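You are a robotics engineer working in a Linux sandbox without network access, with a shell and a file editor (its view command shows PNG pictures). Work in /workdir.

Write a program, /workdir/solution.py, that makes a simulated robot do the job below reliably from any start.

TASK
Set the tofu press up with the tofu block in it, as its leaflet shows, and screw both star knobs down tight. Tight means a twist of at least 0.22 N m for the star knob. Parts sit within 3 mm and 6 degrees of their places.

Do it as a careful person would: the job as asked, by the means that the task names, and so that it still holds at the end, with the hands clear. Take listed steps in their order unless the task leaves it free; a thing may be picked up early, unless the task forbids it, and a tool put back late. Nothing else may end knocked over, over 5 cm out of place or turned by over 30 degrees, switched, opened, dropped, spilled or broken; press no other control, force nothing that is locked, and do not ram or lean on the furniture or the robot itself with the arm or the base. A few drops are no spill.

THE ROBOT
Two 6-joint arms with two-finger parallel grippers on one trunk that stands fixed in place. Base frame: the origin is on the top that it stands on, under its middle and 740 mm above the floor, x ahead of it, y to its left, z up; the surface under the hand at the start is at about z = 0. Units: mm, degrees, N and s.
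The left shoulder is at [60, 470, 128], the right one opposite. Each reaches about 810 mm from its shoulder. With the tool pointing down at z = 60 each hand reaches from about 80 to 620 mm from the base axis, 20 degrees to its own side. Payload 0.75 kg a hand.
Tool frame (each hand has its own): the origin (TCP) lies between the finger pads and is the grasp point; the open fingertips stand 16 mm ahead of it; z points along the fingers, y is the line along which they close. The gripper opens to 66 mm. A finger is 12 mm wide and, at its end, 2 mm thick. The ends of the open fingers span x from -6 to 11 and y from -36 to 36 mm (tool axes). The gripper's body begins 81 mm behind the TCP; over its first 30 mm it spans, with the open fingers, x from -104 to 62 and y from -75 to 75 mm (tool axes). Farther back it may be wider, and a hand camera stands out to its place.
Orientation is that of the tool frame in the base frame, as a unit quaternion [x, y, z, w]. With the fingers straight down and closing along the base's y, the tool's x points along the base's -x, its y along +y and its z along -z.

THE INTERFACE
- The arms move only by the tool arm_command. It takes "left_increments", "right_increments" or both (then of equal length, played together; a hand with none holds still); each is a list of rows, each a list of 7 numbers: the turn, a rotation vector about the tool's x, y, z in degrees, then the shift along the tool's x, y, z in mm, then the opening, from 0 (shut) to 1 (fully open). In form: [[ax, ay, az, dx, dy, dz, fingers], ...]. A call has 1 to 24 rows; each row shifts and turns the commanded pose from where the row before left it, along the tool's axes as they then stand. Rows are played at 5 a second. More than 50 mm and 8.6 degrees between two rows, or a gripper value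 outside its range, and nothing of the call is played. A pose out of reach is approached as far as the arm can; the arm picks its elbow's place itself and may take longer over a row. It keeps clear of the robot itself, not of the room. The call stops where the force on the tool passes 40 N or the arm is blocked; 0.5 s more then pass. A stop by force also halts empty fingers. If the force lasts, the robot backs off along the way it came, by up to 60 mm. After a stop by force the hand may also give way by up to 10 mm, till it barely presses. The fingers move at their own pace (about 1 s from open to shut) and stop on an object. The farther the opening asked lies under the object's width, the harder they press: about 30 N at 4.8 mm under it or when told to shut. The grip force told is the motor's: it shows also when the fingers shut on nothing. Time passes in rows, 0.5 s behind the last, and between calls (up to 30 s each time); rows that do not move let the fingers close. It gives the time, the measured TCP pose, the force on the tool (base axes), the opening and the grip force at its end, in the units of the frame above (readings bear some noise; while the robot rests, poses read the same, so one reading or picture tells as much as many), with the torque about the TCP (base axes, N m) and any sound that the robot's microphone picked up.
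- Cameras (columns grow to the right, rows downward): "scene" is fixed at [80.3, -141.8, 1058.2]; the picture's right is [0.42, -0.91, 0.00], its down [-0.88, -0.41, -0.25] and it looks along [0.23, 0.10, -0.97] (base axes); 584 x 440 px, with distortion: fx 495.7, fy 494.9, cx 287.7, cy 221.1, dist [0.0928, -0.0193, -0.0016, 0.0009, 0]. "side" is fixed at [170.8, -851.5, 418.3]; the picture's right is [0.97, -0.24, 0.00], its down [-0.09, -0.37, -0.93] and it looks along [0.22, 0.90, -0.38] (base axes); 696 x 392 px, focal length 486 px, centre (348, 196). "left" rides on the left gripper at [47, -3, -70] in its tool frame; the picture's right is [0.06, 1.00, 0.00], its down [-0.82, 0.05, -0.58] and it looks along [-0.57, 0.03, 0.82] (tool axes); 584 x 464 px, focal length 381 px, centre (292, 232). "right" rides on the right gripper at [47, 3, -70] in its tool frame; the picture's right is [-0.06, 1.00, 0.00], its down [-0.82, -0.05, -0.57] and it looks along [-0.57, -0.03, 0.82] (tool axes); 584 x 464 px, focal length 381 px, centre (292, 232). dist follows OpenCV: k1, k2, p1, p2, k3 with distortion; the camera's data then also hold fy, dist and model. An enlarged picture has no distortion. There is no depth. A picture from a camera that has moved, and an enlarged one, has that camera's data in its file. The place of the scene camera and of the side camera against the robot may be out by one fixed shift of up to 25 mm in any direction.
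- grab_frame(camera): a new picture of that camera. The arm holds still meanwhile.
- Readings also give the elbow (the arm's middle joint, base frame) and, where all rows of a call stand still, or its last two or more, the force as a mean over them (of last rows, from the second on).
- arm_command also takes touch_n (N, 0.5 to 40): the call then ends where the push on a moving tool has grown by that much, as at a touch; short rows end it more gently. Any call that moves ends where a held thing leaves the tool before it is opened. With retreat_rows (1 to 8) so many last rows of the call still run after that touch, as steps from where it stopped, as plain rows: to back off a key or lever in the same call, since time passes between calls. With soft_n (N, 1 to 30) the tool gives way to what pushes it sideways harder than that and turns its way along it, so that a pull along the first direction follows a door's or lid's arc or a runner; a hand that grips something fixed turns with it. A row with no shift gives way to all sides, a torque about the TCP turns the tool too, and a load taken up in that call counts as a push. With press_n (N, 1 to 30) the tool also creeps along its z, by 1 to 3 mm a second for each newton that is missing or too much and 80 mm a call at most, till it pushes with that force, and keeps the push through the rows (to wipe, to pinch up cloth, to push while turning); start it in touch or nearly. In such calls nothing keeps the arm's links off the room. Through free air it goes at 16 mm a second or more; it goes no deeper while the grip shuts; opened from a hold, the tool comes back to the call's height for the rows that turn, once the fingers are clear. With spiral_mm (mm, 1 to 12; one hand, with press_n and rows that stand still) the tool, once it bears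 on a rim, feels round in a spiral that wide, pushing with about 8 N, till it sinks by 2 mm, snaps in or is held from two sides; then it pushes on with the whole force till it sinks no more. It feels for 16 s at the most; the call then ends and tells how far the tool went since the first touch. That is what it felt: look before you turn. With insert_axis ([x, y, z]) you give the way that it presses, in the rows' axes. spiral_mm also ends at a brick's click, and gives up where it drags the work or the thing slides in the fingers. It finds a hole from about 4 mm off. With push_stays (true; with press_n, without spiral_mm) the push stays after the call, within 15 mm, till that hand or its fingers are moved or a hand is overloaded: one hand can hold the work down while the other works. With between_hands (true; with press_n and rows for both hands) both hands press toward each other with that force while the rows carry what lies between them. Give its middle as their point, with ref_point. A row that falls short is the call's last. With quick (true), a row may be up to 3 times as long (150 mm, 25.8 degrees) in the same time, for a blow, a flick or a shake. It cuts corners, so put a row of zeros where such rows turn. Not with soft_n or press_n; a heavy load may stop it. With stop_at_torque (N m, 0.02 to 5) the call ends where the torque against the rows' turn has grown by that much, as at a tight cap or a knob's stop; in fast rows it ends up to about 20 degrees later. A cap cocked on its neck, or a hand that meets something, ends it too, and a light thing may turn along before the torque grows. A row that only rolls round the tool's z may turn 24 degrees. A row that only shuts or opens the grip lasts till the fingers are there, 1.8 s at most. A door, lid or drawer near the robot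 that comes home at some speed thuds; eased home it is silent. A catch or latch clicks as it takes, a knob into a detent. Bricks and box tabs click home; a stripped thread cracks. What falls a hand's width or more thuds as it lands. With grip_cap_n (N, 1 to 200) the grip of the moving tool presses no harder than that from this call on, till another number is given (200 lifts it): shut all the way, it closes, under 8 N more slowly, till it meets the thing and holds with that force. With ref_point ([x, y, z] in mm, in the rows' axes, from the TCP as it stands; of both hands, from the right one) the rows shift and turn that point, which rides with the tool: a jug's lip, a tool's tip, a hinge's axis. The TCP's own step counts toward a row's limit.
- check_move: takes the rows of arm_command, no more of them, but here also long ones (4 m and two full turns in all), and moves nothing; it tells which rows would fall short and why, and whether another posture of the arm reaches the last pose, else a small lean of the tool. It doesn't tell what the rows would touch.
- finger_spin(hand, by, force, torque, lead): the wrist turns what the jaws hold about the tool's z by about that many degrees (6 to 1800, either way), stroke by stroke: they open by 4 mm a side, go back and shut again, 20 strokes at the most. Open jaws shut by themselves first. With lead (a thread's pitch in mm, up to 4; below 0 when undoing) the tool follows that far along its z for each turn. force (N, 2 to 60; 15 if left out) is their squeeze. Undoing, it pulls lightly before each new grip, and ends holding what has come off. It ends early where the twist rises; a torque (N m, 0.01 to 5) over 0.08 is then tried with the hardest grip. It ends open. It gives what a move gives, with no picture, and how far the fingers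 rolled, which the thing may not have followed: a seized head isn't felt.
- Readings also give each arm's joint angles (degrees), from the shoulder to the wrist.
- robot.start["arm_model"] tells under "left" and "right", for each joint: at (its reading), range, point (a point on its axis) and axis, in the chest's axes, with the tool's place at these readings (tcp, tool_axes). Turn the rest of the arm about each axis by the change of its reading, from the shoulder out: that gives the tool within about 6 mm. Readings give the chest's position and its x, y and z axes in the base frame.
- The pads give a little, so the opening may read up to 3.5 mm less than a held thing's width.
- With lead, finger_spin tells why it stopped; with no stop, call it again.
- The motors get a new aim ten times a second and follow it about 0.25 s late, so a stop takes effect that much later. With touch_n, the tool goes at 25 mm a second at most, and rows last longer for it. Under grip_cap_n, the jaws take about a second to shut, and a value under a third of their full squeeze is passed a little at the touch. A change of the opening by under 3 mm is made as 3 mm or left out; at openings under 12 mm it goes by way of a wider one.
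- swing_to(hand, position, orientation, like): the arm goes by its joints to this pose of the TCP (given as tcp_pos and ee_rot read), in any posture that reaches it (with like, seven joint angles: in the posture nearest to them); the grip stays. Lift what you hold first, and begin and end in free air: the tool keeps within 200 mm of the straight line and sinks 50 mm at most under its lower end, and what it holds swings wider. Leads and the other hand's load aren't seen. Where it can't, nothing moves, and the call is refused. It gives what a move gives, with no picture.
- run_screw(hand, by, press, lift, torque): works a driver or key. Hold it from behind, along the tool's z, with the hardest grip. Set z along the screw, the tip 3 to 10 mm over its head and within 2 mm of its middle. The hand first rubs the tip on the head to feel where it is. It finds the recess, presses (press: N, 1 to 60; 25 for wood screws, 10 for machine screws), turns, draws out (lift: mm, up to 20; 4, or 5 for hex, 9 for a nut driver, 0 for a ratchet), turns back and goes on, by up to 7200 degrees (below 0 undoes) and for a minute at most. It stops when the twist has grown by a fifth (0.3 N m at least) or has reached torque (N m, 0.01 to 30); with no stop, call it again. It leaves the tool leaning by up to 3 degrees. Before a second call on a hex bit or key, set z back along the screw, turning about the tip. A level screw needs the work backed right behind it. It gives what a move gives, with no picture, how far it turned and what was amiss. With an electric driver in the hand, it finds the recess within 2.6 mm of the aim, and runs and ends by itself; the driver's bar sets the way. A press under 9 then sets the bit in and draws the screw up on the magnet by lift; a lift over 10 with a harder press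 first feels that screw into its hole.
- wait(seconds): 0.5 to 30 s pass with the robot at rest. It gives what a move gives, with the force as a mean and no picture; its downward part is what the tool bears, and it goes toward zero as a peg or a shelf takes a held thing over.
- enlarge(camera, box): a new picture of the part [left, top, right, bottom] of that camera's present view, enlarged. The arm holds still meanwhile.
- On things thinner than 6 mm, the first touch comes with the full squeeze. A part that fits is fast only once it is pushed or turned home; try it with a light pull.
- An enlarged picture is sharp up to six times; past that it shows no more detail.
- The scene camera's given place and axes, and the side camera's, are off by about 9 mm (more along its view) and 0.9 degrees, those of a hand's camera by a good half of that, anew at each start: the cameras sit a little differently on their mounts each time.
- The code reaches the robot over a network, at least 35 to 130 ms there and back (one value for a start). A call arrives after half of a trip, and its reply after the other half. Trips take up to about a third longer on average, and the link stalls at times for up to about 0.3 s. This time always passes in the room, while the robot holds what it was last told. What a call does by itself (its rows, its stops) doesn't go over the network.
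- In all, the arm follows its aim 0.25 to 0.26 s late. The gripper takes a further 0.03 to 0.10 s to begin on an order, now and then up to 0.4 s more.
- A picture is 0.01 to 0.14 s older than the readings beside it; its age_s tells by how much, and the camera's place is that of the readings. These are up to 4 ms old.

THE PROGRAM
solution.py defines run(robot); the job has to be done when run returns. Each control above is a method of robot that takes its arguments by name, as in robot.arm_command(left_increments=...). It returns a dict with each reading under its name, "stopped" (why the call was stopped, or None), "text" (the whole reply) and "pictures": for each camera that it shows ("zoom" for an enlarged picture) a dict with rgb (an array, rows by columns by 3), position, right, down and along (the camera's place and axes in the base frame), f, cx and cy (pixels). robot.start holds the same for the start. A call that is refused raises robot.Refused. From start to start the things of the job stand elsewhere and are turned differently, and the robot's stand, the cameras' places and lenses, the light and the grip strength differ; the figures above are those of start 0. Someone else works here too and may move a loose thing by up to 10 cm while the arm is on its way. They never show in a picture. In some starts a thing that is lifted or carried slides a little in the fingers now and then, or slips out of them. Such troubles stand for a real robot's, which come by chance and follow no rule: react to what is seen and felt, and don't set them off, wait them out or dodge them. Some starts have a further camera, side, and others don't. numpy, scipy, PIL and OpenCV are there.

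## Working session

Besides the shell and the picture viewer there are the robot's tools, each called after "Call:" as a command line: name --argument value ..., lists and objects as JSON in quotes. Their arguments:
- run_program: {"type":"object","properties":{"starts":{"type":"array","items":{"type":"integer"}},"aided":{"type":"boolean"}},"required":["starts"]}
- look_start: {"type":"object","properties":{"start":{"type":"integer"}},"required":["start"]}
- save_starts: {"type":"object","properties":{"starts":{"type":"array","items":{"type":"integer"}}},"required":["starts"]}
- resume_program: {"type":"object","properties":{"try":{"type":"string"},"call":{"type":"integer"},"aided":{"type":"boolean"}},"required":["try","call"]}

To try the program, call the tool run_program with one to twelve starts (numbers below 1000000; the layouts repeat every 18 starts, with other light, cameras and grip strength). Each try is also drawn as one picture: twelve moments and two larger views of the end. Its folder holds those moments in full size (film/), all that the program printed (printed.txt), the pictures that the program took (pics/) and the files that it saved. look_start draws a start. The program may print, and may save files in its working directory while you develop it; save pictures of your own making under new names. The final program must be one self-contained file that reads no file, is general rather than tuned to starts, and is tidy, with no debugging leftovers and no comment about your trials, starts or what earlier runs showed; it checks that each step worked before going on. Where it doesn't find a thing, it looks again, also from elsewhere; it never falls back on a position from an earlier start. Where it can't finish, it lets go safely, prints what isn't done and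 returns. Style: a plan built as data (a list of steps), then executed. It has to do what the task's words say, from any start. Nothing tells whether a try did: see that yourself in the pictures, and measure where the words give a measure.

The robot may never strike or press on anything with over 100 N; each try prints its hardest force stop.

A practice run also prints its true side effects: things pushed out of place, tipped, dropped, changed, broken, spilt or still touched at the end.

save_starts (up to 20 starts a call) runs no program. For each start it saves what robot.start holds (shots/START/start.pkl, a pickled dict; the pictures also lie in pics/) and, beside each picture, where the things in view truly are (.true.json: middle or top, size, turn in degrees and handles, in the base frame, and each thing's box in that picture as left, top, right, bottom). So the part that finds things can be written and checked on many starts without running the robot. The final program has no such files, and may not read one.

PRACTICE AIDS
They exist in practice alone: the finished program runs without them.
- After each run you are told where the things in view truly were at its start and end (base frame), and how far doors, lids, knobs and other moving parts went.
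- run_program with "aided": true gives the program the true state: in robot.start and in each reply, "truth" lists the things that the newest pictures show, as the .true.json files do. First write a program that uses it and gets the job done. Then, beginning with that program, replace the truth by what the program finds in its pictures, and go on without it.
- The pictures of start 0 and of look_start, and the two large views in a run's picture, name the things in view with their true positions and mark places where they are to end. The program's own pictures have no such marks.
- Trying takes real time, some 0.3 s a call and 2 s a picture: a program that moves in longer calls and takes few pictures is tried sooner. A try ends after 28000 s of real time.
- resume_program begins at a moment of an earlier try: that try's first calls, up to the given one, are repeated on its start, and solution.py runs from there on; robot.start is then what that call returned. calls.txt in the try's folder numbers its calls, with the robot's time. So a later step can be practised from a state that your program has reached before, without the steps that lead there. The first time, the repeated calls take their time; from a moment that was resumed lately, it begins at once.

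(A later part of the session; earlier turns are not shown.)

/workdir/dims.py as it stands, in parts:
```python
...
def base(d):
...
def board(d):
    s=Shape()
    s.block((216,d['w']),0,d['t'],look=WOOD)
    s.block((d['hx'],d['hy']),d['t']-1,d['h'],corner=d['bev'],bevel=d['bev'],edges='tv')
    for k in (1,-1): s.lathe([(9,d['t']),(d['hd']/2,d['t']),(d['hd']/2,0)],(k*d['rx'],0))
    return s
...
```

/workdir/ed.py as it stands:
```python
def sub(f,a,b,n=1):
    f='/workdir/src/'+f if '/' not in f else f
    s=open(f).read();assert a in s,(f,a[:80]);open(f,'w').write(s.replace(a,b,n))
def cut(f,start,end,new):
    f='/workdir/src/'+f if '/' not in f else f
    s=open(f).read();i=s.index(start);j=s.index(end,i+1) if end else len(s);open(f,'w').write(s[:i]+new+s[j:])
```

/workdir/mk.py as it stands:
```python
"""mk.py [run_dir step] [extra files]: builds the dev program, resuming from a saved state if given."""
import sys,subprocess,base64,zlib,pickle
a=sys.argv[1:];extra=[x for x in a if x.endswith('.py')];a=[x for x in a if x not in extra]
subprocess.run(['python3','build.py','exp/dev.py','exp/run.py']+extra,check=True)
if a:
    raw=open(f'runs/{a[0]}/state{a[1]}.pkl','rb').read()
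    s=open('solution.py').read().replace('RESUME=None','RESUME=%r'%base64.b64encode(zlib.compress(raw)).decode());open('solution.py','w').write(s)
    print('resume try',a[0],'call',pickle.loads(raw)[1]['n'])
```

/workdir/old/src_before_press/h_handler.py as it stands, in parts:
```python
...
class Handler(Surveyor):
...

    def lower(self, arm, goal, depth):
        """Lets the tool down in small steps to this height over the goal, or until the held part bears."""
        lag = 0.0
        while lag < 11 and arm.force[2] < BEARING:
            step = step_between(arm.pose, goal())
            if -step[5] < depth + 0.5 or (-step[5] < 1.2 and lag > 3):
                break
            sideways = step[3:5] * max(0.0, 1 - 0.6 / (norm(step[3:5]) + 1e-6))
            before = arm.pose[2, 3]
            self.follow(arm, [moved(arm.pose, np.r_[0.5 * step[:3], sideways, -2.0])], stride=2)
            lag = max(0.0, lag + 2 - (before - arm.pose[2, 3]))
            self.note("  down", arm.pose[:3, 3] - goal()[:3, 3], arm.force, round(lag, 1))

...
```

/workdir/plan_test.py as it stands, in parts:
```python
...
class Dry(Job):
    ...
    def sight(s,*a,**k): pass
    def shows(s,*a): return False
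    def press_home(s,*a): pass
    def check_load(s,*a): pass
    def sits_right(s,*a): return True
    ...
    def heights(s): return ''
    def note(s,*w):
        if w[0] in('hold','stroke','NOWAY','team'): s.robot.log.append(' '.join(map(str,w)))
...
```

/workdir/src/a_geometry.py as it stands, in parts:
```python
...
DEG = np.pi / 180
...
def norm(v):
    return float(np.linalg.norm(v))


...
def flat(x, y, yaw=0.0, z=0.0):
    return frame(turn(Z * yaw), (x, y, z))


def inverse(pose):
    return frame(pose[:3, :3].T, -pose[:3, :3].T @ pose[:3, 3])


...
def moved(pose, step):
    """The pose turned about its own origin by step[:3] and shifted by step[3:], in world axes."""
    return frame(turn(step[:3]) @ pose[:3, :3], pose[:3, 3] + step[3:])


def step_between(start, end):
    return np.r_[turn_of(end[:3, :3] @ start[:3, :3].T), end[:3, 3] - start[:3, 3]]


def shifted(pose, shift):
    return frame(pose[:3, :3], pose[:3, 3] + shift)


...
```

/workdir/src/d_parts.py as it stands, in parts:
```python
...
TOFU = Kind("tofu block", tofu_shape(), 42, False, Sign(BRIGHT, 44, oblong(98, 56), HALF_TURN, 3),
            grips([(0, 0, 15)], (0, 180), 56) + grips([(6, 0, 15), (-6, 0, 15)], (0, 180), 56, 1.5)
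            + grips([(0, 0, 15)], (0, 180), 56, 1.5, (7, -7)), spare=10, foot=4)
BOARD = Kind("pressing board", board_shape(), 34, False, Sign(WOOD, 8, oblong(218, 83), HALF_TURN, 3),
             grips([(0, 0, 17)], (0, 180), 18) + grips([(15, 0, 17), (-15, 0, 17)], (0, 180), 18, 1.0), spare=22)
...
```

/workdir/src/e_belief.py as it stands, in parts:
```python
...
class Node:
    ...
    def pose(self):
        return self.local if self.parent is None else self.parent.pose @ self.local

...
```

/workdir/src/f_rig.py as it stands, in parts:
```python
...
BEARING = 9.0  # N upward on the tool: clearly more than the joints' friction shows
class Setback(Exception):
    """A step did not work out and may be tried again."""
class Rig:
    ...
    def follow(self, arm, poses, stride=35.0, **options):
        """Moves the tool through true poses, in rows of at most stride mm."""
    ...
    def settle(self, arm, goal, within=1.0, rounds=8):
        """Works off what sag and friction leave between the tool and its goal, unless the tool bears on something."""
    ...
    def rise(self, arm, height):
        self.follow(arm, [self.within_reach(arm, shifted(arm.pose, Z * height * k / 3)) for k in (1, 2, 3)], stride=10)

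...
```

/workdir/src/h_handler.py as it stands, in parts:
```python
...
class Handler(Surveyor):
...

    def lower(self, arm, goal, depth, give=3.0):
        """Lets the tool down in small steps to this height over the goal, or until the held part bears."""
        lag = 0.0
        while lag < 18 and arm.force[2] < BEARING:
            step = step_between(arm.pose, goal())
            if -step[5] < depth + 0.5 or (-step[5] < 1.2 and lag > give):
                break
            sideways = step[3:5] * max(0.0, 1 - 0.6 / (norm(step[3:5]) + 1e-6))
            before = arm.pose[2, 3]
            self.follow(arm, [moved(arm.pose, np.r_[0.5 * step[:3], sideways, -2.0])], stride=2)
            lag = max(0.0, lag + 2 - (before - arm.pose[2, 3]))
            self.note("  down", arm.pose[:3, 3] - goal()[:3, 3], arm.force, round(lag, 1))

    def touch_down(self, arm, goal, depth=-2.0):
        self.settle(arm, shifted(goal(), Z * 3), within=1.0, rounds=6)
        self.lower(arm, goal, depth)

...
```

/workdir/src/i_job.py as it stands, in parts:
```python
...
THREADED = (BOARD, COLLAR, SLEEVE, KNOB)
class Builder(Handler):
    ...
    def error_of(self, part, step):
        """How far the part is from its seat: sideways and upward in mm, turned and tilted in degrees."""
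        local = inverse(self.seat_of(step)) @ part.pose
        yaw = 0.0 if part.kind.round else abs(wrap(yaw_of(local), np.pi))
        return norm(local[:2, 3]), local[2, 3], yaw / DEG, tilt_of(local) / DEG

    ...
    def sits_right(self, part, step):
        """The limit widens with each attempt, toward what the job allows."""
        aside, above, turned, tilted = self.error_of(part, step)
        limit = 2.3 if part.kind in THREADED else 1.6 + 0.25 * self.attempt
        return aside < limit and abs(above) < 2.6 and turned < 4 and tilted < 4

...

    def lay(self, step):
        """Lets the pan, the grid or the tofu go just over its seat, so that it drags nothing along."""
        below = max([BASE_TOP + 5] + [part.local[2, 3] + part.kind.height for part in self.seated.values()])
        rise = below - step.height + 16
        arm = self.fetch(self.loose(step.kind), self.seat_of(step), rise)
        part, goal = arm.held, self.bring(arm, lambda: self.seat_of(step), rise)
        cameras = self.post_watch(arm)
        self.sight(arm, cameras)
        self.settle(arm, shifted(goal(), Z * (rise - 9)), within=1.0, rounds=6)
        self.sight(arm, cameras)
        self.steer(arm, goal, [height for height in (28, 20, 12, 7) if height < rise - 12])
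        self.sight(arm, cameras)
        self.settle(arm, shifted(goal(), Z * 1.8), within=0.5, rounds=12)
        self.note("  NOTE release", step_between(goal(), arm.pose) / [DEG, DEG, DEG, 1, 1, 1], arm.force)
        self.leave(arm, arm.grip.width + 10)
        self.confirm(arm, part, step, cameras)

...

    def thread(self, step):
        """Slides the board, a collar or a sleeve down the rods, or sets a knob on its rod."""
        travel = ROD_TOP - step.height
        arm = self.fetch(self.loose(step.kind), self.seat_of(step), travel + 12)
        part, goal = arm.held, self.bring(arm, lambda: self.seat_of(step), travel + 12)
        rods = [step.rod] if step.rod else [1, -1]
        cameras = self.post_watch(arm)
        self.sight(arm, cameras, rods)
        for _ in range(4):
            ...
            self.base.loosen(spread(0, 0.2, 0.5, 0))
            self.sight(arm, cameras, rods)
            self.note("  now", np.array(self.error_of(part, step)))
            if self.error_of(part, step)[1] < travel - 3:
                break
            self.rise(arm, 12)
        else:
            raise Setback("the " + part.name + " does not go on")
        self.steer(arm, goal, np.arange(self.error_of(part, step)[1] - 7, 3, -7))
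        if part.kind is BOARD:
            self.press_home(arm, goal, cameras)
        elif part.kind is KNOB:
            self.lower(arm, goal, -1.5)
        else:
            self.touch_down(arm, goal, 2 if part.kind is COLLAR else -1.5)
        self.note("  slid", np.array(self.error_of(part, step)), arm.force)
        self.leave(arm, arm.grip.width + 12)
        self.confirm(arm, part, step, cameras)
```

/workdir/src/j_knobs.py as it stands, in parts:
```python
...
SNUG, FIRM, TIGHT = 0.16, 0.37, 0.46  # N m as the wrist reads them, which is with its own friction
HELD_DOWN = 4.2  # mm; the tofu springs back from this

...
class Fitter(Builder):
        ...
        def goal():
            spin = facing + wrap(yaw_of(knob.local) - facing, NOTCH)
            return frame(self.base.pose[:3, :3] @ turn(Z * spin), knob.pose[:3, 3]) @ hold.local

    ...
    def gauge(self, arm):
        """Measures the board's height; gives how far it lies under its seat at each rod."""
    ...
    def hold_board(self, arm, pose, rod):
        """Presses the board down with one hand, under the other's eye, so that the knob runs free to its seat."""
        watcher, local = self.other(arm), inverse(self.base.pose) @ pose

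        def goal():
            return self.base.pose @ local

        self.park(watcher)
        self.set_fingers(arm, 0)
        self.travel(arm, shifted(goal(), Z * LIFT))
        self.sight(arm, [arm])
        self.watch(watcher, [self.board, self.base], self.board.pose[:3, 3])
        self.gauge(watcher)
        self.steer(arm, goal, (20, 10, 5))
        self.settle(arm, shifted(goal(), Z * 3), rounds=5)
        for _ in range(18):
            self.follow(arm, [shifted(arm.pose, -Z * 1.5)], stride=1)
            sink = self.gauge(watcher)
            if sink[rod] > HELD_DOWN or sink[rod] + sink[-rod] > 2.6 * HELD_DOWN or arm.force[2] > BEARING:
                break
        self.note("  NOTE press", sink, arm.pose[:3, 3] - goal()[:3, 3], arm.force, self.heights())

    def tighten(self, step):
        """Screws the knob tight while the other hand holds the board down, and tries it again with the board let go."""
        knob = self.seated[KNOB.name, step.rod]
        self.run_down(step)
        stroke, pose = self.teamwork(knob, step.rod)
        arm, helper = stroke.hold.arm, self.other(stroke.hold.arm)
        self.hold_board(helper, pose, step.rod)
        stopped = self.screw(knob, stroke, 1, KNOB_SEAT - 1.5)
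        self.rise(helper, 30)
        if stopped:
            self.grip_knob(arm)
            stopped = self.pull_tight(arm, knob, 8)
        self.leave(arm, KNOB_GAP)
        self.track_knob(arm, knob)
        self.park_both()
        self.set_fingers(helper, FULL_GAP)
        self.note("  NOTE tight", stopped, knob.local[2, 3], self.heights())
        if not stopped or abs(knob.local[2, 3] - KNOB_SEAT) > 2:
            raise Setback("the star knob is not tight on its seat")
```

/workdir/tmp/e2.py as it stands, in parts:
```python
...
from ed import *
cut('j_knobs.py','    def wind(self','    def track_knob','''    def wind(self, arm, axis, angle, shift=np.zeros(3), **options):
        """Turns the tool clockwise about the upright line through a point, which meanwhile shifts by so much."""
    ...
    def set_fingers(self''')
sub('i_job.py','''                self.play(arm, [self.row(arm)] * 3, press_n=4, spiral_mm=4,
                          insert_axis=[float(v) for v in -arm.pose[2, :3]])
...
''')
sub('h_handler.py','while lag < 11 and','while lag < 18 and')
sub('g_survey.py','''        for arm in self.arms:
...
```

```bash
cd /workdir && python3 - <<'E'
from ed import sub,cut
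f='h_handler.py'
sub(f,'''    def touch_down(self''','''    def hover(self, arm, goal):
        """Centres the held part just over its goal; where it touches down off centre, it is lifted so as not to drag."""
        for count in range(40):
            step = step_between(arm.pose, goal())
            aside, height = max(norm(step[3:5]), 50 * norm(step[:3])), -step[5]
            touching = height < 1.2 or arm.force[2] > BEARING - 2
            if height < 3.8 and aside < 0.5 + 0.015 * count + 0.5 * touching:
                break
            if touching:
                self.rise(arm, 12)
            else:
                down = np.clip(height - 2.6, 0, 1.5) if aside < 1.5 or height > 7 else 0.0
                self.follow(arm, [moved(arm.pose, np.r_[0.7 * step[:5], -down])], stride=10)
        self.note("  NOTE hover", count, step / [DEG, DEG, DEG, 1, 1, 1], arm.force)

    def touch_down(self''')
sub(f,'    def lower(self, arm, goal, depth, give=3.0):','    def lower(self, arm, goal, depth):')
sub(f,'lag > give','lag > 3')
f='i_job.py'
sub(f,'''        self.sight(arm, cameras)
        self.settle(arm, shifted(goal(), Z * 1.8), within=0.5, rounds=12)
        self.note("  NOTE release", step_between(goal(), arm.pose) / [DEG, DEG, DEG, 1, 1, 1], arm.force)
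''','''        self.centre(arm, goal, cameras)
''')
sub(f,'(28, 20, 12, 7)','(28, 20, 14, 9)')
cut(f,'    def press_home(','    def thread(','')
sub(f,'''    def lay(self, step):''','''    def centre(self, arm, goal, cameras):
        """Brings the held part to just over its seat, until the pictures too show it there."""
        self.sight(arm, cameras)
        for _ in range(4):
            self.hover(arm, goal)
            self.sight(arm, cameras)
            self.note("  NOTE seen", step_between(arm.pose, goal()) / [DEG, DEG, DEG, 1, 1, 1])
            if norm(step_between(arm.pose, goal())[3:5]) < 0.9:
                break

    def lay(self, step):''')
sub(f,'self.press_home(arm, goal, cameras)','self.centre(arm, goal, cameras)')
sub(f,"np.arange(self.error_of(part, step)[1] - 7, 3, -7))","np.arange(self.error_of(part, step)[1] - 7, 6 if part.kind is BOARD else 3, -7))")
sub(f,'limit = 2.3 if part.kind in THREADED else 1.6 + 0.25 * self.attempt','limit = 2.3 if part.kind in THREADED else (2.1 if part.kind is TOFU else 1.7) + 0.2 * self.attempt')
f='j_knobs.py'
sub(f,'HELD_DOWN = 4.2  # mm; the tofu springs back from this','HELD_DOWN = 2.8  # mm; the tofu springs back from twice as much')
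cut(f,'''        for _ in range(18):
            self.follow(arm, [shifted(arm.pose, -Z * 1.5)]''','    def tighten(','''        rubs = [4 * Y, -8 * Y, 4 * Y + 4 * X, -8 * X, 4 * X + 5 * Y, -10 * Y, 5 * Y]
        for _ in range(30):
            sink = self.gauge(watcher)
            self.note("  NOTE press", sink, arm.pose[:3, 3] - goal()[:3, 3], arm.force, (inverse(self.base.pose) @ self.board.pose @ flat(0, 0))[:2, 3], self.heights())
            if sink[rod] > HELD_DOWN:
                return
            caught = sink[-rod] > HELD_DOWN + 1.5 or arm.force[2] > BEARING - 2
            if caught and sink[rod] > 1.5:
                return
            if caught and not rubs:
                break
            self.follow(arm, [shifted(arm.pose, self.base.pose[:3, :3] @ rubs.pop(0) if caught else -Z * 1.5)], stride=1)
        raise Setback("the board catches on a rod")

''')
sub(f,'''so that the knob runs free to its seat."""''','''so that the knob runs free to its seat.

        Where the board catches on the rod, the fingertips rub it to and fro until it slips on.
        """''')
sub('./plan_test.py','    def press_home(s,*a): pass\n','')
E
cat > exp/t13.py <<'E'

ATTEMPTS=1
PLAN=PLAN[:14]
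E
python3 mk.py 059_start64 13 exp/t13.py
```

```text
resume try 059_start64 call 851
```

Call:
resume_program --try "059_start64" --call 851 --aided true

```text
start 64: the program ran to its end; ended at 1109 s after 50 calls; force stops 0; side effects: none; picture: runs/060_start64/film.png
truly, at the start (base frame, mm): press base middle [223.0, 10.0, 66.0], turned 76.0 degrees; drip pan middle [277.0, 260.0, 11.0], turned 179.0 degrees; draining grid middle [74.0, 250.0, 19.0], turned 145.0 degrees; tofu block middle [269.0, 453.0, 25.0], turned -120.0 degrees; pressing board middle [399.0, -330.0, 17.0], turned -12.0 degrees; steel collar middle [199.0, -269.0, 4.0], turned 71.0 degrees; spacer sleeve middle [168.0, -316.0, 12.0], turned 62.0 degrees; steel collar middle [33.0, -185.0, 4.0], turned -155.0 degrees; spacer sleeve middle [88.0, -115.0, 12.0], turned 42.0 degrees; star knob middle [355.0, -88.0, 11.0], turned 87.0 degrees; star knob middle [206.0, -454.0, 11.0], turned 139.0 degrees; tofu dish middle [269.0, 453.0, 5.0], turned -120.0 degrees
truly, at the end (base frame, mm): press base middle [223.0, 11.0, 66.0], turned 77.0 degrees; drip pan middle [222.0, 11.0, 31.0], turned 76.0 degrees; draining grid middle [224.0, 10.0, 43.0], turned 77.0 degrees; tofu block middle [223.0, 11.0, 53.0], turned 77.0 degrees; pressing board middle [224.0, 12.0, 91.0], turned 77.0 degrees; steel collar middle [202.0, -76.0, 91.0], turned 96.0 degrees; spacer sleeve middle [202.0, -76.0, 107.0], turned 64.0 degrees; steel collar middle [244.0, 99.0, 92.0], turned 133.0 degrees; spacer sleeve middle [244.0, 100.0, 108.0], turned 25.0 degrees; star knob middle [243.0, 99.0, 132.0], turned 150.0 degrees; star knob middle [202.0, -76.0, 132.0], turned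 -138.0 degrees; tofu dish middle [269.0, 453.0, 5.0], turned -120.0 degrees; juice glass middle [297.0, -790.0, 43.0], turned -90.0 degrees; salt pot middle [207.0, -790.0, 21.0], turned -90.0 degrees
```

```bash
cd /workdir && ./kt 060_start64 150 | sed 's/stopped in row.*pose is/STOP/; s/ kno[0-9]*//g' | cut -c1-230
```

```text
# == 13 screw the firstb tight call 852 cpu 1
press {1: -0.5, -1: -0.6} [-0.51 0.32 4.8] [0.6 0. 1.4] [0.68 -0.9] boa74
press {1: -0.5, -1: -0.6} [-0.42 -0.27 2.24] [-0.5 -0.2 1.8] [0.54 -0.71] boa74
press {1: -0.6, -1: -0.6} [0.23 -0.18 1.62] [-0.1 0.1 2.5] [0.44 -0.56] boa74
press {1: -0.5, -1: -0.5} [0.31 -0.65 0.2] [0.3 0.4 0.9] [0.33 -0.42] boa74
press {1: -0.4, -1: 0.8} [0.46 -0.93 -1.32] [0.6 0.7 1.9] [0.17 -0.37] boa72
press {1: -0.4, -1: 2.0} [0.88 -0.37 -2.22] [0. 0.7 2.4] [0.11 -0.35] boa71
press {1: -0.3, -1: 3.3} [1.48 0.06 -3.23] [-0.6 -0.3 2.5] [0.11 -0.29] boa69
press {1: -0.2, -1: 4.7} [1.69 0.38 -3.92] [-0.3 0. 4.4] [0.11 -0.2] boa68
press {1: -0.2, -1: 6.0} [-2. 0.92 -4.94] [0.2 -1.5 3.8] [0.1 -0.12] boa66
press {1: -0.1, -1: 7.5} [4.7 0.16 -5.85] [-0.2 1.4 4.4] [0.07 -0.05] boa65
press {1: -0.1, -1: 7.6} [4.14 1.84 -5.64] [0.7 -3.1 4.7] [0.05 -0.] boa65
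press {1: -0.1, -1: 9.8} [2.08 -1.86 -7.48] [0.9 4.1 4.7] [0.1 0.11] boa62
press {1: -0.1, -1: 8.1} [-1.77 -1.15 -6.38] [0.6 -3.7 3.5] [0.07 0.13] boa64
press {1: -0.0, -1: 8.2} [5.48 -0.59 -6.07] [0.1 0.7 3.9] [0.04 0.15] boa64
press {1: -0.0, -1: 8.0} [2.61 -0.39 -5.98] [0.1 -2.2 4.] [0.01 0.16] boa65
# Setback: the board catches on a rod
```

```bash
cd /workdir && wc src/*.py && cat src/j_knobs.py src/k_plan.py
```

```text
   113    346   2763 src/a_geometry.py
   130    842   6682 src/b_shapes.py
   341   2300  18518 src/c_vision.py
   185   1193   8855 src/d_parts.py
   188   1024   8931 src/e_belief.py
   264   1700  14444 src/f_rig.py
   119    695   6012 src/g_survey.py
   284   1910  15213 src/h_handler.py
   173   1045   9129 src/i_job.py
   220   1448  12179 src/j_knobs.py
    86    394   3429 src/k_plan.py
  2103  12897 106155 total


# ---------------------------------------------------------------- screwing the knobs down

THREAD_PITCH, NOTCH, KNOB_GAP = 1.25, 36 * DEG, 56
SNUG, FIRM, TIGHT = 0.16, 0.37, 0.46  # N m as the wrist reads them, which is with its own friction
HELD_DOWN = 2.8  # mm; the tofu springs back from twice as much


Stroke = namedtuple("Stroke", "cost hold angle hands")


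class Fitter(Builder):
    def strokes(self, arm, knob):
        """The turns that the arm can give the knob, the best first; each has its hold at the anticlockwise end."""
        options = []
        for lean in range(0, 31, 6):
            holds = [Hold(0, arm, grip, tool_in_part(grip, lean * DEG)) for grip in KNOB.grips[::-1]]
            hands = [Body(hand_shape(KNOB_GAP), knob.pose @ hold.local) for hold in holds]
            postures = [Posture(arm.shoulder, hand.pose) for hand in hands]
            free = [posture.strain() < 0.97 and self.room(arm, posture.tool, 54, [knob], alone=True) > 8 for posture in postures]
            for first, count in itertools.product(range(10), range(1, 7)):
                way = np.arange(first, first + count + 1) % 10
                if all(free[k] for k in way) and np.all(np.diff([postures[k].roll for k in way]) > 0):
                    cost = lean / 12 + 6 / count + max(postures[k].strain() for k in way) ** 4
                    options.append(Stroke(cost, holds[first], count * NOTCH, [hands[k] for k in way]))
        return sorted(options, key=lambda stroke: stroke.cost)

    def wind(self, arm, axis, angle, shift=np.zeros(3), **options):
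        """Turns the tool clockwise about the upright line through a point, which meanwhile shifts by so much."""
        count = int(abs(angle) / (7.5 * DEG)) + 1
        poses = [shifted(turned_about(arm.pose, -Z * angle * share, axis), shift * share)
                 for share in np.linspace(0, 1, count + 1)[1:]]
        return self.follow(arm, poses, **options)

    def track_knob(self, arm, knob):
        """Measures the knob on its rod, and with it where the press now stands."""
        whole = self.view(arm)
        for part in self.landmarks():
            part.loosen(spread(0, 0.5, 1.0, 0) if part is self.base else spread(0.2, 0.2, 0.3, 0.7))
            if self.shows(part, whole):
                self.observe(part, whole, least=0.45)
        view, start = self.close_up(arm, whole, knob.outline_points(), 30), knob.pose
        for angle in (24, -24, 0):
            if self.observe(knob, view, near=spread(1, 12, 2, 2)):
                return
            knob.put(start @ flat(0, 0, angle * DEG), spread(0.7, 12, 0.5, 2), self.base)
        raise Setback("the star knob is not where it was")

    def pull_tight(self, arm, knob, steps):
        """Turns the gripped knob on by small steps; says whether it bore the full twist, or all that the grip gives."""
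        peak = 0.0
        for _ in range(steps):
            self.wind(arm, knob.pose[:3, 3], 2 * DEG)
            peak = max(peak, -arm.twist)
            self.note("    pull", round(arm.gap, 1), round(arm.twist, 2))
            if peak > TIGHT or (peak > FIRM and -arm.twist < peak - 0.18):
                return True
        return False

    def grip_knob(self, arm):
        self.set_fingers(arm, 0)
        if abs(arm.gap - KNOB.grips[0].width + 2.5) > 3:
            self.note("  NOTE gap", arm.gap, arm.force)
            self.set_fingers(arm, KNOB_GAP)
            raise Setback("the fingers missed the star knob")

    def turn_once(self, arm, knob, angle):
        """Grips the knob, turns it once and lets go; gives the angle turned and whether the knob has stopped."""
        self.grip_knob(arm)
        start, axis = arm.pose, knob.pose[:3, 3]
        drift = (axis - apply(self.stand, knob.local[:3, 3])) * [1, 1, 0]
        shift = -unit(drift) * np.clip(0.4 * (norm(drift) - 4), 0, 3) - Z * THREAD_PITCH * angle / (2 * np.pi)
        if angle > 0:
            reply = self.wind(arm, axis, angle, shift, stop_at_torque=SNUG, **self.pressing(arm, 2))
            self.note("  NOTE after", step_between(start, arm.pose)[3:], arm.force, reply["stopped"])
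            stopped = bool(reply["stopped"] or -arm.twist > SNUG) and self.pull_tight(arm, knob, 20)
        else:
            stopped = self.wind(arm, axis, angle, shift)["stopped"]
        turned = wrap(yaw_of(start) - yaw_of(arm.pose) - angle / 2) + angle / 2
        self.note("  turned", round(turned / DEG), stopped, round(arm.twist, 2), "other", self.other(arm).force[2], round(self.other(arm).pose[2, 3], 1), "z", round(knob.local[2, 3], 1), "base", self.base.pose[:2, 3], round(yaw_of(self.base.pose) / DEG, 1), self.heights())
        self.set_fingers(arm, KNOB_GAP)
        self.note("  NOTE open", step_between(start, arm.pose)[3:], arm.force)
        local = flat(np.sign(knob.local[0, 3]) * ROD_AT, 0, yaw_of(knob.local) - turned,
                     knob.local[2, 3] - THREAD_PITCH * turned / (2 * np.pi))
        knob.put(self.base.pose @ local, spread(0.7, 5, 0.3, 0.7), self.base)
        return turned, stopped

    def screw(self, knob, stroke, sense, height):
        """Turns the knob down past this height, or up where the sense is -1; says whether it stopped before."""
        hold, angle = stroke.hold, sense * stroke.angle
        arm, facing = hold.arm, yaw_of(knob.local) + min(angle, 0)

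        def goal():
            spin = facing + wrap(yaw_of(knob.local) - facing, NOTCH)
            return frame(self.base.pose[:3, :3] @ turn(Z * spin), knob.pose[:3, 3]) @ hold.local

        self.note("stroke", arm.name, angle / DEG, "lean", -np.arcsin(hold.local[2, 0]) / DEG)
        self.travel(arm, shifted(goal(), Z * 35))
        self.track_knob(arm, knob)
        self.set_fingers(arm, KNOB_GAP)
        self.steer(arm, goal, (20, 10, 3))
        for _ in range(int(12 * 2 * np.pi / abs(angle))):
            self.track_knob(arm, knob)
            if (height - knob.local[2, 3]) * angle > 0:
                return False
            self.settle(arm, goal(), within=1.0, rounds=5)
            turned, stopped = self.turn_once(arm, knob, angle)
            if stopped:
                return True
            self.wind(arm, knob.pose[:3, 3], wrap(yaw_of(arm.pose) - yaw_of(goal()) + turned) - turned)
        raise Setback("the star knob does not follow its thread")

    def run_down(self, step):
        """Brings the knob to just over its sleeve, from above or, where it has gone too far, from below."""
        knob = self.seated[KNOB.name, step.rod]
        for sense, height in ((-1, KNOB_SEAT + 0.6), (1, KNOB_SEAT + 1.6)):
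            if (knob.local[2, 3] - height) * sense > 0.4:
                stroke = cheapest(stroke for arm in self.arms for stroke in self.strokes(arm, knob))
                if stroke is None:
                    raise Setback("no hand can turn the star knob")
                self.park(self.other(stroke.hold.arm))
                self.screw(knob, stroke, sense, height)
                self.leave(stroke.hold.arm, KNOB_GAP)
        if abs(knob.local[2, 3] - KNOB_SEAT - 1) > 1.6:
            raise Setback("the star knob sticks on its rod")

    def pressing_poses(self, arm, rod):
        """Where the shut fingers can bear on the board's handle, well away from this rod, as (cost, pose), the best first."""
        tips = finger_shape(0).corners
        spot, axis = apply(self.base.pose, (-rod * 28, 0, BOARD_SEAT + BOARD.height)), apply(self.base.pose, X * rod * ROD_AT)
        options = []
        for toward, lean, roll in itertools.product(range(0, 360, 20), (14, 24, 34, 44, 52), range(0, 360, 30)):
            rot = pointing_down(toward * DEG, lean * DEG) @ turn(Z * roll * DEG)
            pose = frame(rot, spot - rot @ tips[(tips @ rot[2]).argmin()])
            near = np.linalg.norm(apply(pose, hand_shape(0).cloud)[:, :2] - axis[:2], axis=1).min()
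            options.append((self.effort(arm, [pose, shifted(pose, Z * LIFT)]) + max(0, 115 - near) / 6 + lean / 30, pose))
        for cost, pose in sorted(options, key=lambda option: option[0]):
            if cost < np.inf and self.room(arm, shifted(pose, -Z * HELD_DOWN), 0, [self.board], alone=True) > 9:
                yield cost, pose

    def teamwork(self, knob, rod):
        """The best stroke of one hand on the knob together with a pose in which the other holds the board down."""
        best = (np.inf, None, None)
        for arm in self.arms:
            strokes = self.strokes(arm, knob)
            for cost, pose in itertools.islice(self.pressing_poses(self.other(arm), rod), 150):
                if not strokes or cost + strokes[0].cost >= best[0]:
                    break
                helper = Body(hand_shape(0), pose)
                apart = functools.cache(lambda hand: self.apart(arm, hand, helper))
                for stroke in itertools.takewhile(lambda stroke: cost + stroke.cost < best[0], strokes):
                    room = min(map(apart, stroke.hands))
                    if room > 8:
                        best = cheapest([best, (cost + stroke.cost + 2 * max(0, 1 - room / 30), stroke, pose)])
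        if best[1] is None:
            raise Setback("the hands cannot both get at the press")
        self.note("team", best[1].hold.arm.name, round(best[0], 1))
        return best[1:]

    def gauge(self, arm):
        """Measures the board's height; gives how far it lies under its seat at each rod."""
        whole = self.view(arm)
        self.base.loosen(spread(0, 0.2, 0.5, 0))
        self.board.loosen(spread(0.8, 0.2, 0.4, 2.5))
        if not (self.observe(self.base, whole, least=0.45) and self.observe(self.board, whole, least=0.45)):
            raise Setback("the press is not where it was")
        return self.board_sink()

    def hold_board(self, arm, pose, rod):
        """Presses the board down with one hand, under the other's eye, so that the knob runs free to its seat.

        Where the board catches on the rod, the fingertips rub it to and fro until it slips on.
        """
        watcher, local = self.other(arm), inverse(self.base.pose) @ pose

        def goal():
            return self.base.pose @ local

        self.park(watcher)
        self.set_fingers(arm, 0)
        self.travel(arm, shifted(goal(), Z * LIFT))
        self.sight(arm, [arm])
        self.watch(watcher, [self.board, self.base], self.board.pose[:3, 3])
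        self.gauge(watcher)
        self.steer(arm, goal, (20, 10, 5))
        self.settle(arm, shifted(goal(), Z * 3), rounds=5)
        rubs = [4 * Y, -8 * Y, 4 * Y + 4 * X, -8 * X, 4 * X + 5 * Y, -10 * Y, 5 * Y]
        for _ in range(30):
            sink = self.gauge(watcher)
            self.note("  NOTE press", sink, arm.pose[:3, 3] - goal()[:3, 3], arm.force, (inverse(self.base.pose) @ self.board.pose @ flat(0, 0))[:2, 3], self.heights())
            if sink[rod] > HELD_DOWN:
                return
            caught = sink[-rod] > HELD_DOWN + 1.5 or arm.force[2] > BEARING - 2
            if caught and sink[rod] > 1.5:
                return
            if caught and not rubs:
                break
            self.follow(arm, [shifted(arm.pose, self.base.pose[:3, :3] @ rubs.pop(0) if caught else -Z * 1.5)], stride=1)
        raise Setback("the board catches on a rod")

    def tighten(self, step):
        """Screws the knob tight while the other hand holds the board down, and tries it again with the board let go."""
        knob = self.seated[KNOB.name, step.rod]
        self.run_down(step)
        stroke, pose = self.teamwork(knob, step.rod)
        arm, helper = stroke.hold.arm, self.other(stroke.hold.arm)
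        self.hold_board(helper, pose, step.rod)
        stopped = self.screw(knob, stroke, 1, KNOB_SEAT - 1.5)
        self.rise(helper, 30)
        if stopped:
            self.grip_knob(arm)
            stopped = self.pull_tight(arm, knob, 8)
        self.leave(arm, KNOB_GAP)
        self.track_knob(arm, knob)
        self.park_both()
        self.set_fingers(helper, FULL_GAP)
        self.note("  NOTE tight", stopped, knob.local[2, 3], self.heights())
        if not stopped or abs(knob.local[2, 3] - KNOB_SEAT) > 2:
            raise Setback("the star knob is not tight on its seat")


# ---------------------------------------------------------------- the plan

ATTEMPTS = 5


class Job(Fitter):
    def clear_hands(self):
        for arm in self.arms:
            if not arm.held and arm.pose[2, 3] < 200:
                self.rise(arm, 40)
            self.clear_press(arm)
        for arm in self.arms:
            if arm.held:
                self.park(self.other(arm))
                self.unload(arm)
            self.set_fingers(arm, FULL_GAP, grip_cap_n=NO_CAP)
        self.park_both()

    def recover(self):
        """Frees the hands, takes them out of sight and looks afresh at all that is not yet in the press."""
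        self.clear_hands()
        self.review([part for part in self.parts if part is not self.leaflet and part.parent is not self.base])

    def get_ready(self, step):
        self.wake()

    def stand_back(self, step):
        self.clear_hands()

    def carry_out(self, step):
        """Tries the step until it works out; gives what went wrong last where it never does."""
        for attempt in range(ATTEMPTS):
            self.attempt = attempt
            try:
                if attempt:
                    self.recover()
                step.action(self, step)
                return None
            except Setback as setback:
                self.note("Setback:", setback)
                trouble = str(setback)
        return trouble

    def give_up(self):
        """Sets down what the hands hold and takes them away; failing that, opens them just over what lies below."""
        try:
            self.clear_hands()
        except Setback:
            for arm in self.arms:
                if arm.held:
                    self.follow(arm, [shifted(arm.pose, -Z * arm.pose[2, 3])], stride=5, touch_n=6)
                self.leave(arm, FULL_GAP)


PLAN = [
    Step(Job.get_ready, "find the parts"),
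    Step(Job.lay, "put the drip pan into the frame", PAN, 0, 20),
    Step(Job.lay, "put the draining grid into the pan", GRID, 0, 23.6),
    Step(Job.lay, "put the tofu on the grid", TOFU, 0, 31.6),
    Step(Job.thread, "put the pressing board on the rods", BOARD, 0, BOARD_SEAT),
    Step(Job.thread, "put a steel collar on the first rod", COLLAR, 1, 87.6),
    Step(Job.thread, "put a steel collar on the second rod", COLLAR, -1, 87.6),
    Step(Job.thread, "put a spacer sleeve on the first rod", SLEEVE, 1, 95.6),
    Step(Job.thread, "put a spacer sleeve on the second rod", SLEEVE, -1, 95.6),
    Step(Job.thread, "put a star knob on the first rod", KNOB, 1, KNOB_ON_TIP),
    Step(Job.run_down, "run the first knob down to its sleeve", KNOB, 1, KNOB_SEAT),
    Step(Job.thread, "put a star knob on the second rod", KNOB, -1, KNOB_ON_TIP),
    Step(Job.run_down, "run the second knob down to its sleeve", KNOB, -1, KNOB_SEAT),
    Step(Job.tighten, "screw the first knob tight", KNOB, 1, KNOB_SEAT),
    Step(Job.tighten, "screw the second knob tight", KNOB, -1, KNOB_SEAT),
    Step(Job.stand_back, "take the hands away"),
]


def run(robot):
    job = Job(robot)
    for done, step in enumerate(PLAN):
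        trouble = job.carry_out(step)
        if trouble:
            print("Stopped, as " + trouble + ". Not done: " + "; ".join(left.words for left in PLAN[done:]) + ".")
            with contextlib.suppress(Setback):
                job.give_up()
            return
    print("The press is set up with the tofu in it, and both star knobs are tight.")
```

```bash
cd /workdir && cat src/i_job.py
```

```text
# ---------------------------------------------------------------- putting the parts into the press

Step = namedtuple("Step", "action words kind rod height", defaults=(None, 0, 0))
BOARD_SEAT, KNOB_SEAT, KNOB_ON_TIP = 73.6, 119.6, 127.5
THREADED = (BOARD, COLLAR, SLEEVE, KNOB)


class Builder(Handler):
    def __init__(self, robot):
        super().__init__(robot)
        self.seated, self.attempt = {}, 0

    def loose(self, kind):
        parts = [part for part in self.parts if part.kind is kind and part not in self.seated.values()]
        if not parts:
            raise Setback("no " + kind.name + " is in sight")
        return [part for part in parts if part.parent is self.base] or parts

    def seat_of(self, step):
        return self.base.pose @ flat(step.rod * ROD_AT, 0, z=step.height)

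    def free_spots(self, part):
        """The board may also change hands lying crosswise on the tofu."""
        on_tofu = part.kind is BOARD and (TOFU.name, 0) in self.seated
        return itertools.chain([self.base.pose @ flat(0, 0, np.pi / 2, BOARD_SEAT)] * on_tofu, super().free_spots(part))

    def error_of(self, part, step):
        """How far the part is from its seat: sideways and upward in mm, turned and tilted in degrees."""
        local = inverse(self.seat_of(step)) @ part.pose
        yaw = 0.0 if part.kind.round else abs(wrap(yaw_of(local), np.pi))
        return norm(local[:2, 3]), local[2, 3], yaw / DEG, tilt_of(local) / DEG

    def post_watch(self, arm):
        """The cameras that can tell where the held part is over the press: the other hand's helps with large parts."""
        other, part = self.other(arm), arm.held
        pose = None if part.kind.round else self.vantage(other, [part, self.base], part.pose[:3, 3] - Z * 25)
        if pose is None:
            return [arm] if part.kind.round else [self.scene, arm]
        self.travel(other, pose, within=12)
        return [other, arm]

    def watch(self, arm, parts, target):
        pose = self.vantage(arm, parts, target)
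        if pose is None:
            raise Setback("the " + arm.name + " hand has no view of the press")
        self.travel(arm, pose, within=12)

    def board_sink(self):
        """How far the board lies under its seat at each rod."""
        local = inverse(self.base.pose) @ self.board.pose
        return {rod: BOARD_SEAT - local[2, 3] + local[0, 2] * rod * ROD_AT for rod in (1, -1)}

    def landmarks(self):
        return [self.base] + [part for part in self.seated.values() if part.kind is BOARD]

    def sight(self, arm, cameras, rods=()):
        """Measures the press, the ends of these rods and the held part."""
        wholes, results = {camera: self.view(camera) for camera in cameras}, []
        for board in self.landmarks()[1:]:
            board.loosen(spread(0.1, 0.1, 0.2, 0.3))
        for camera, whole in wholes.items():
            results += [self.observe(part, whole, least=0.45) for part in self.landmarks() if self.shows(part, whole)]
            if rods:
                points = apply(self.base.pose, [(rod * ROD_AT, 0, z) for rod in rods for z in (ROD_TOP, ROD_TOP - 50)])
                view = self.close_up(camera, whole, points, 30)
                results += [self.observe(self.base, view)] if self.shows(self.base, view) else []
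        if results and not any(results):
            raise Setback("the base is not where it was")
        if arm.held:
            self.check_load(arm, wholes)

    def sits_right(self, part, step):
        """The limit widens with each attempt, toward what the job allows."""
        aside, above, turned, tilted = self.error_of(part, step)
        limit = 2.3 if part.kind in THREADED else (2.1 if part.kind is TOFU else 1.7) + 0.2 * self.attempt
        return aside < limit and abs(above) < 2.6 and turned < 4 and tilted < 4

    def measure_seated(self, camera, part):
        whole = self.view(camera)
        if self.shows(self.base, whole):
            self.observe(self.base, whole, least=0.45)
        return self.observe(part, self.close_up(camera, whole, part.outline_points(), 30), near=spread(3, 3, 5, 4))

    def confirm(self, arm, part, step, cameras):
        """Looks whether the part has its place in the press, and from more sides while that is in doubt."""
        seat = self.seat_of(step)
        local = inverse(seat) @ part.pose
        if part.kind in THREADED:
            part.put(seat @ flat(0, 0, yaw_of(local)), spread(1.0, 1.5, 0.7, 1.5), self.base)
        else:
            part.put(seat @ flat(*local[:2, 3], yaw_of(local)), spread(0.6, 1.5, 2, 0.6), self.base)
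        self.base.loosen(spread(0, 0.3, 0.7, 0))
        seen, enough = self.measure_seated(cameras[0], part), 1 if part.kind.round else 2
        target, distance = seat[:3, 3] + Z * part.kind.height / 2, 210 if part.kind.round else 330
        for swings in ((0, 30, -30), (70, 100, 50), (-70, -100, -50)):
            if seen >= enough and self.sits_right(part, step):
                break
            self.park(self.other(arm))
            poses = self.viewpoints(arm, target, bearing(arm.shoulder, target), swings, (62, 48, 75), (distance, distance + 60))
            for pose in itertools.islice(poses, 1):
                self.travel(arm, pose, within=12)
                seen += self.measure_seated(arm, part)
        self.note("CONFIRM", part.name, seen, np.array(self.error_of(part, step)), (inverse(seat) @ part.pose)[:2, 3])
        if not seen or not self.sits_right(part, step):
            raise Setback("the " + part.name + " does not sit right")
        self.seated[step.kind.name, step.rod] = part

    def centre(self, arm, goal, cameras):
        """Brings the held part to just over its seat, until the pictures too show it there."""
        self.sight(arm, cameras)
        for _ in range(4):
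            self.hover(arm, goal)
            self.sight(arm, cameras)
            self.note("  NOTE seen", step_between(arm.pose, goal()) / [DEG, DEG, DEG, 1, 1, 1])
            if norm(step_between(arm.pose, goal())[3:5]) < 0.9:
                break

    def lay(self, step):
        """Lets the pan, the grid or the tofu go just over its seat, so that it drags nothing along."""
        below = max([BASE_TOP + 5] + [part.local[2, 3] + part.kind.height for part in self.seated.values()])
        rise = below - step.height + 16
        arm = self.fetch(self.loose(step.kind), self.seat_of(step), rise)
        part, goal = arm.held, self.bring(arm, lambda: self.seat_of(step), rise)
        cameras = self.post_watch(arm)
        self.sight(arm, cameras)
        self.settle(arm, shifted(goal(), Z * (rise - 9)), within=1.0, rounds=6)
        self.sight(arm, cameras)
        self.steer(arm, goal, [height for height in (28, 20, 14, 9) if height < rise - 12])
        self.centre(arm, goal, cameras)
        self.leave(arm, arm.grip.width + 10)
        self.confirm(arm, part, step, cameras)

    def thread(self, step):
        """Slides the board, a collar or a sleeve down the rods, or sets a knob on its rod."""
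        travel = ROD_TOP - step.height
        arm = self.fetch(self.loose(step.kind), self.seat_of(step), travel + 12)
        part, goal = arm.held, self.bring(arm, lambda: self.seat_of(step), travel + 12)
        rods = [step.rod] if step.rod else [1, -1]
        cameras = self.post_watch(arm)
        self.sight(arm, cameras, rods)
        for _ in range(4):
            self.settle(arm, shifted(goal(), Z * (travel + 9)), within=1.5, rounds=4)
            self.sight(arm, cameras, rods)
            self.steer(arm, goal, [travel + 5])
            self.settle(arm, shifted(goal(), Z * (travel + 2.5)), within=0.9, rounds=6)
            self.note("  over", step_between(shifted(goal(), Z * travel), arm.pose) / [DEG, DEG, DEG, 1, 1, 1])
            self.lower(arm, goal, travel - 6)
            self.note("  then", np.array(self.error_of(part, step)), arm.force)
            if self.error_of(part, step)[1] > travel - 3:
                self.play(arm, [self.row(arm)] * 3, spiral_mm=4, **self.pressing(arm, 2))
                self.note("  felt", np.array(self.error_of(part, step)), arm.force, self.heights())
                if self.error_of(part, step)[1] < min(4, travel - 10):
                    self.rise(arm, 12)
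            self.base.loosen(spread(0, 0.2, 0.5, 0))
            self.sight(arm, cameras, rods)
            self.note("  now", np.array(self.error_of(part, step)))
            if self.error_of(part, step)[1] < travel - 3:
                break
            self.rise(arm, 12)
        else:
            raise Setback("the " + part.name + " does not go on")
        self.steer(arm, goal, np.arange(self.error_of(part, step)[1] - 7, 6 if part.kind is BOARD else 3, -7))
        if part.kind is BOARD:
            self.centre(arm, goal, cameras)
        elif part.kind is KNOB:
            self.lower(arm, goal, -1.5)
        else:
            self.touch_down(arm, goal, 2 if part.kind is COLLAR else -1.5)
        self.note("  slid", np.array(self.error_of(part, step)), arm.force)
        self.leave(arm, arm.grip.width + 12)
        self.confirm(arm, part, step, cameras)
```

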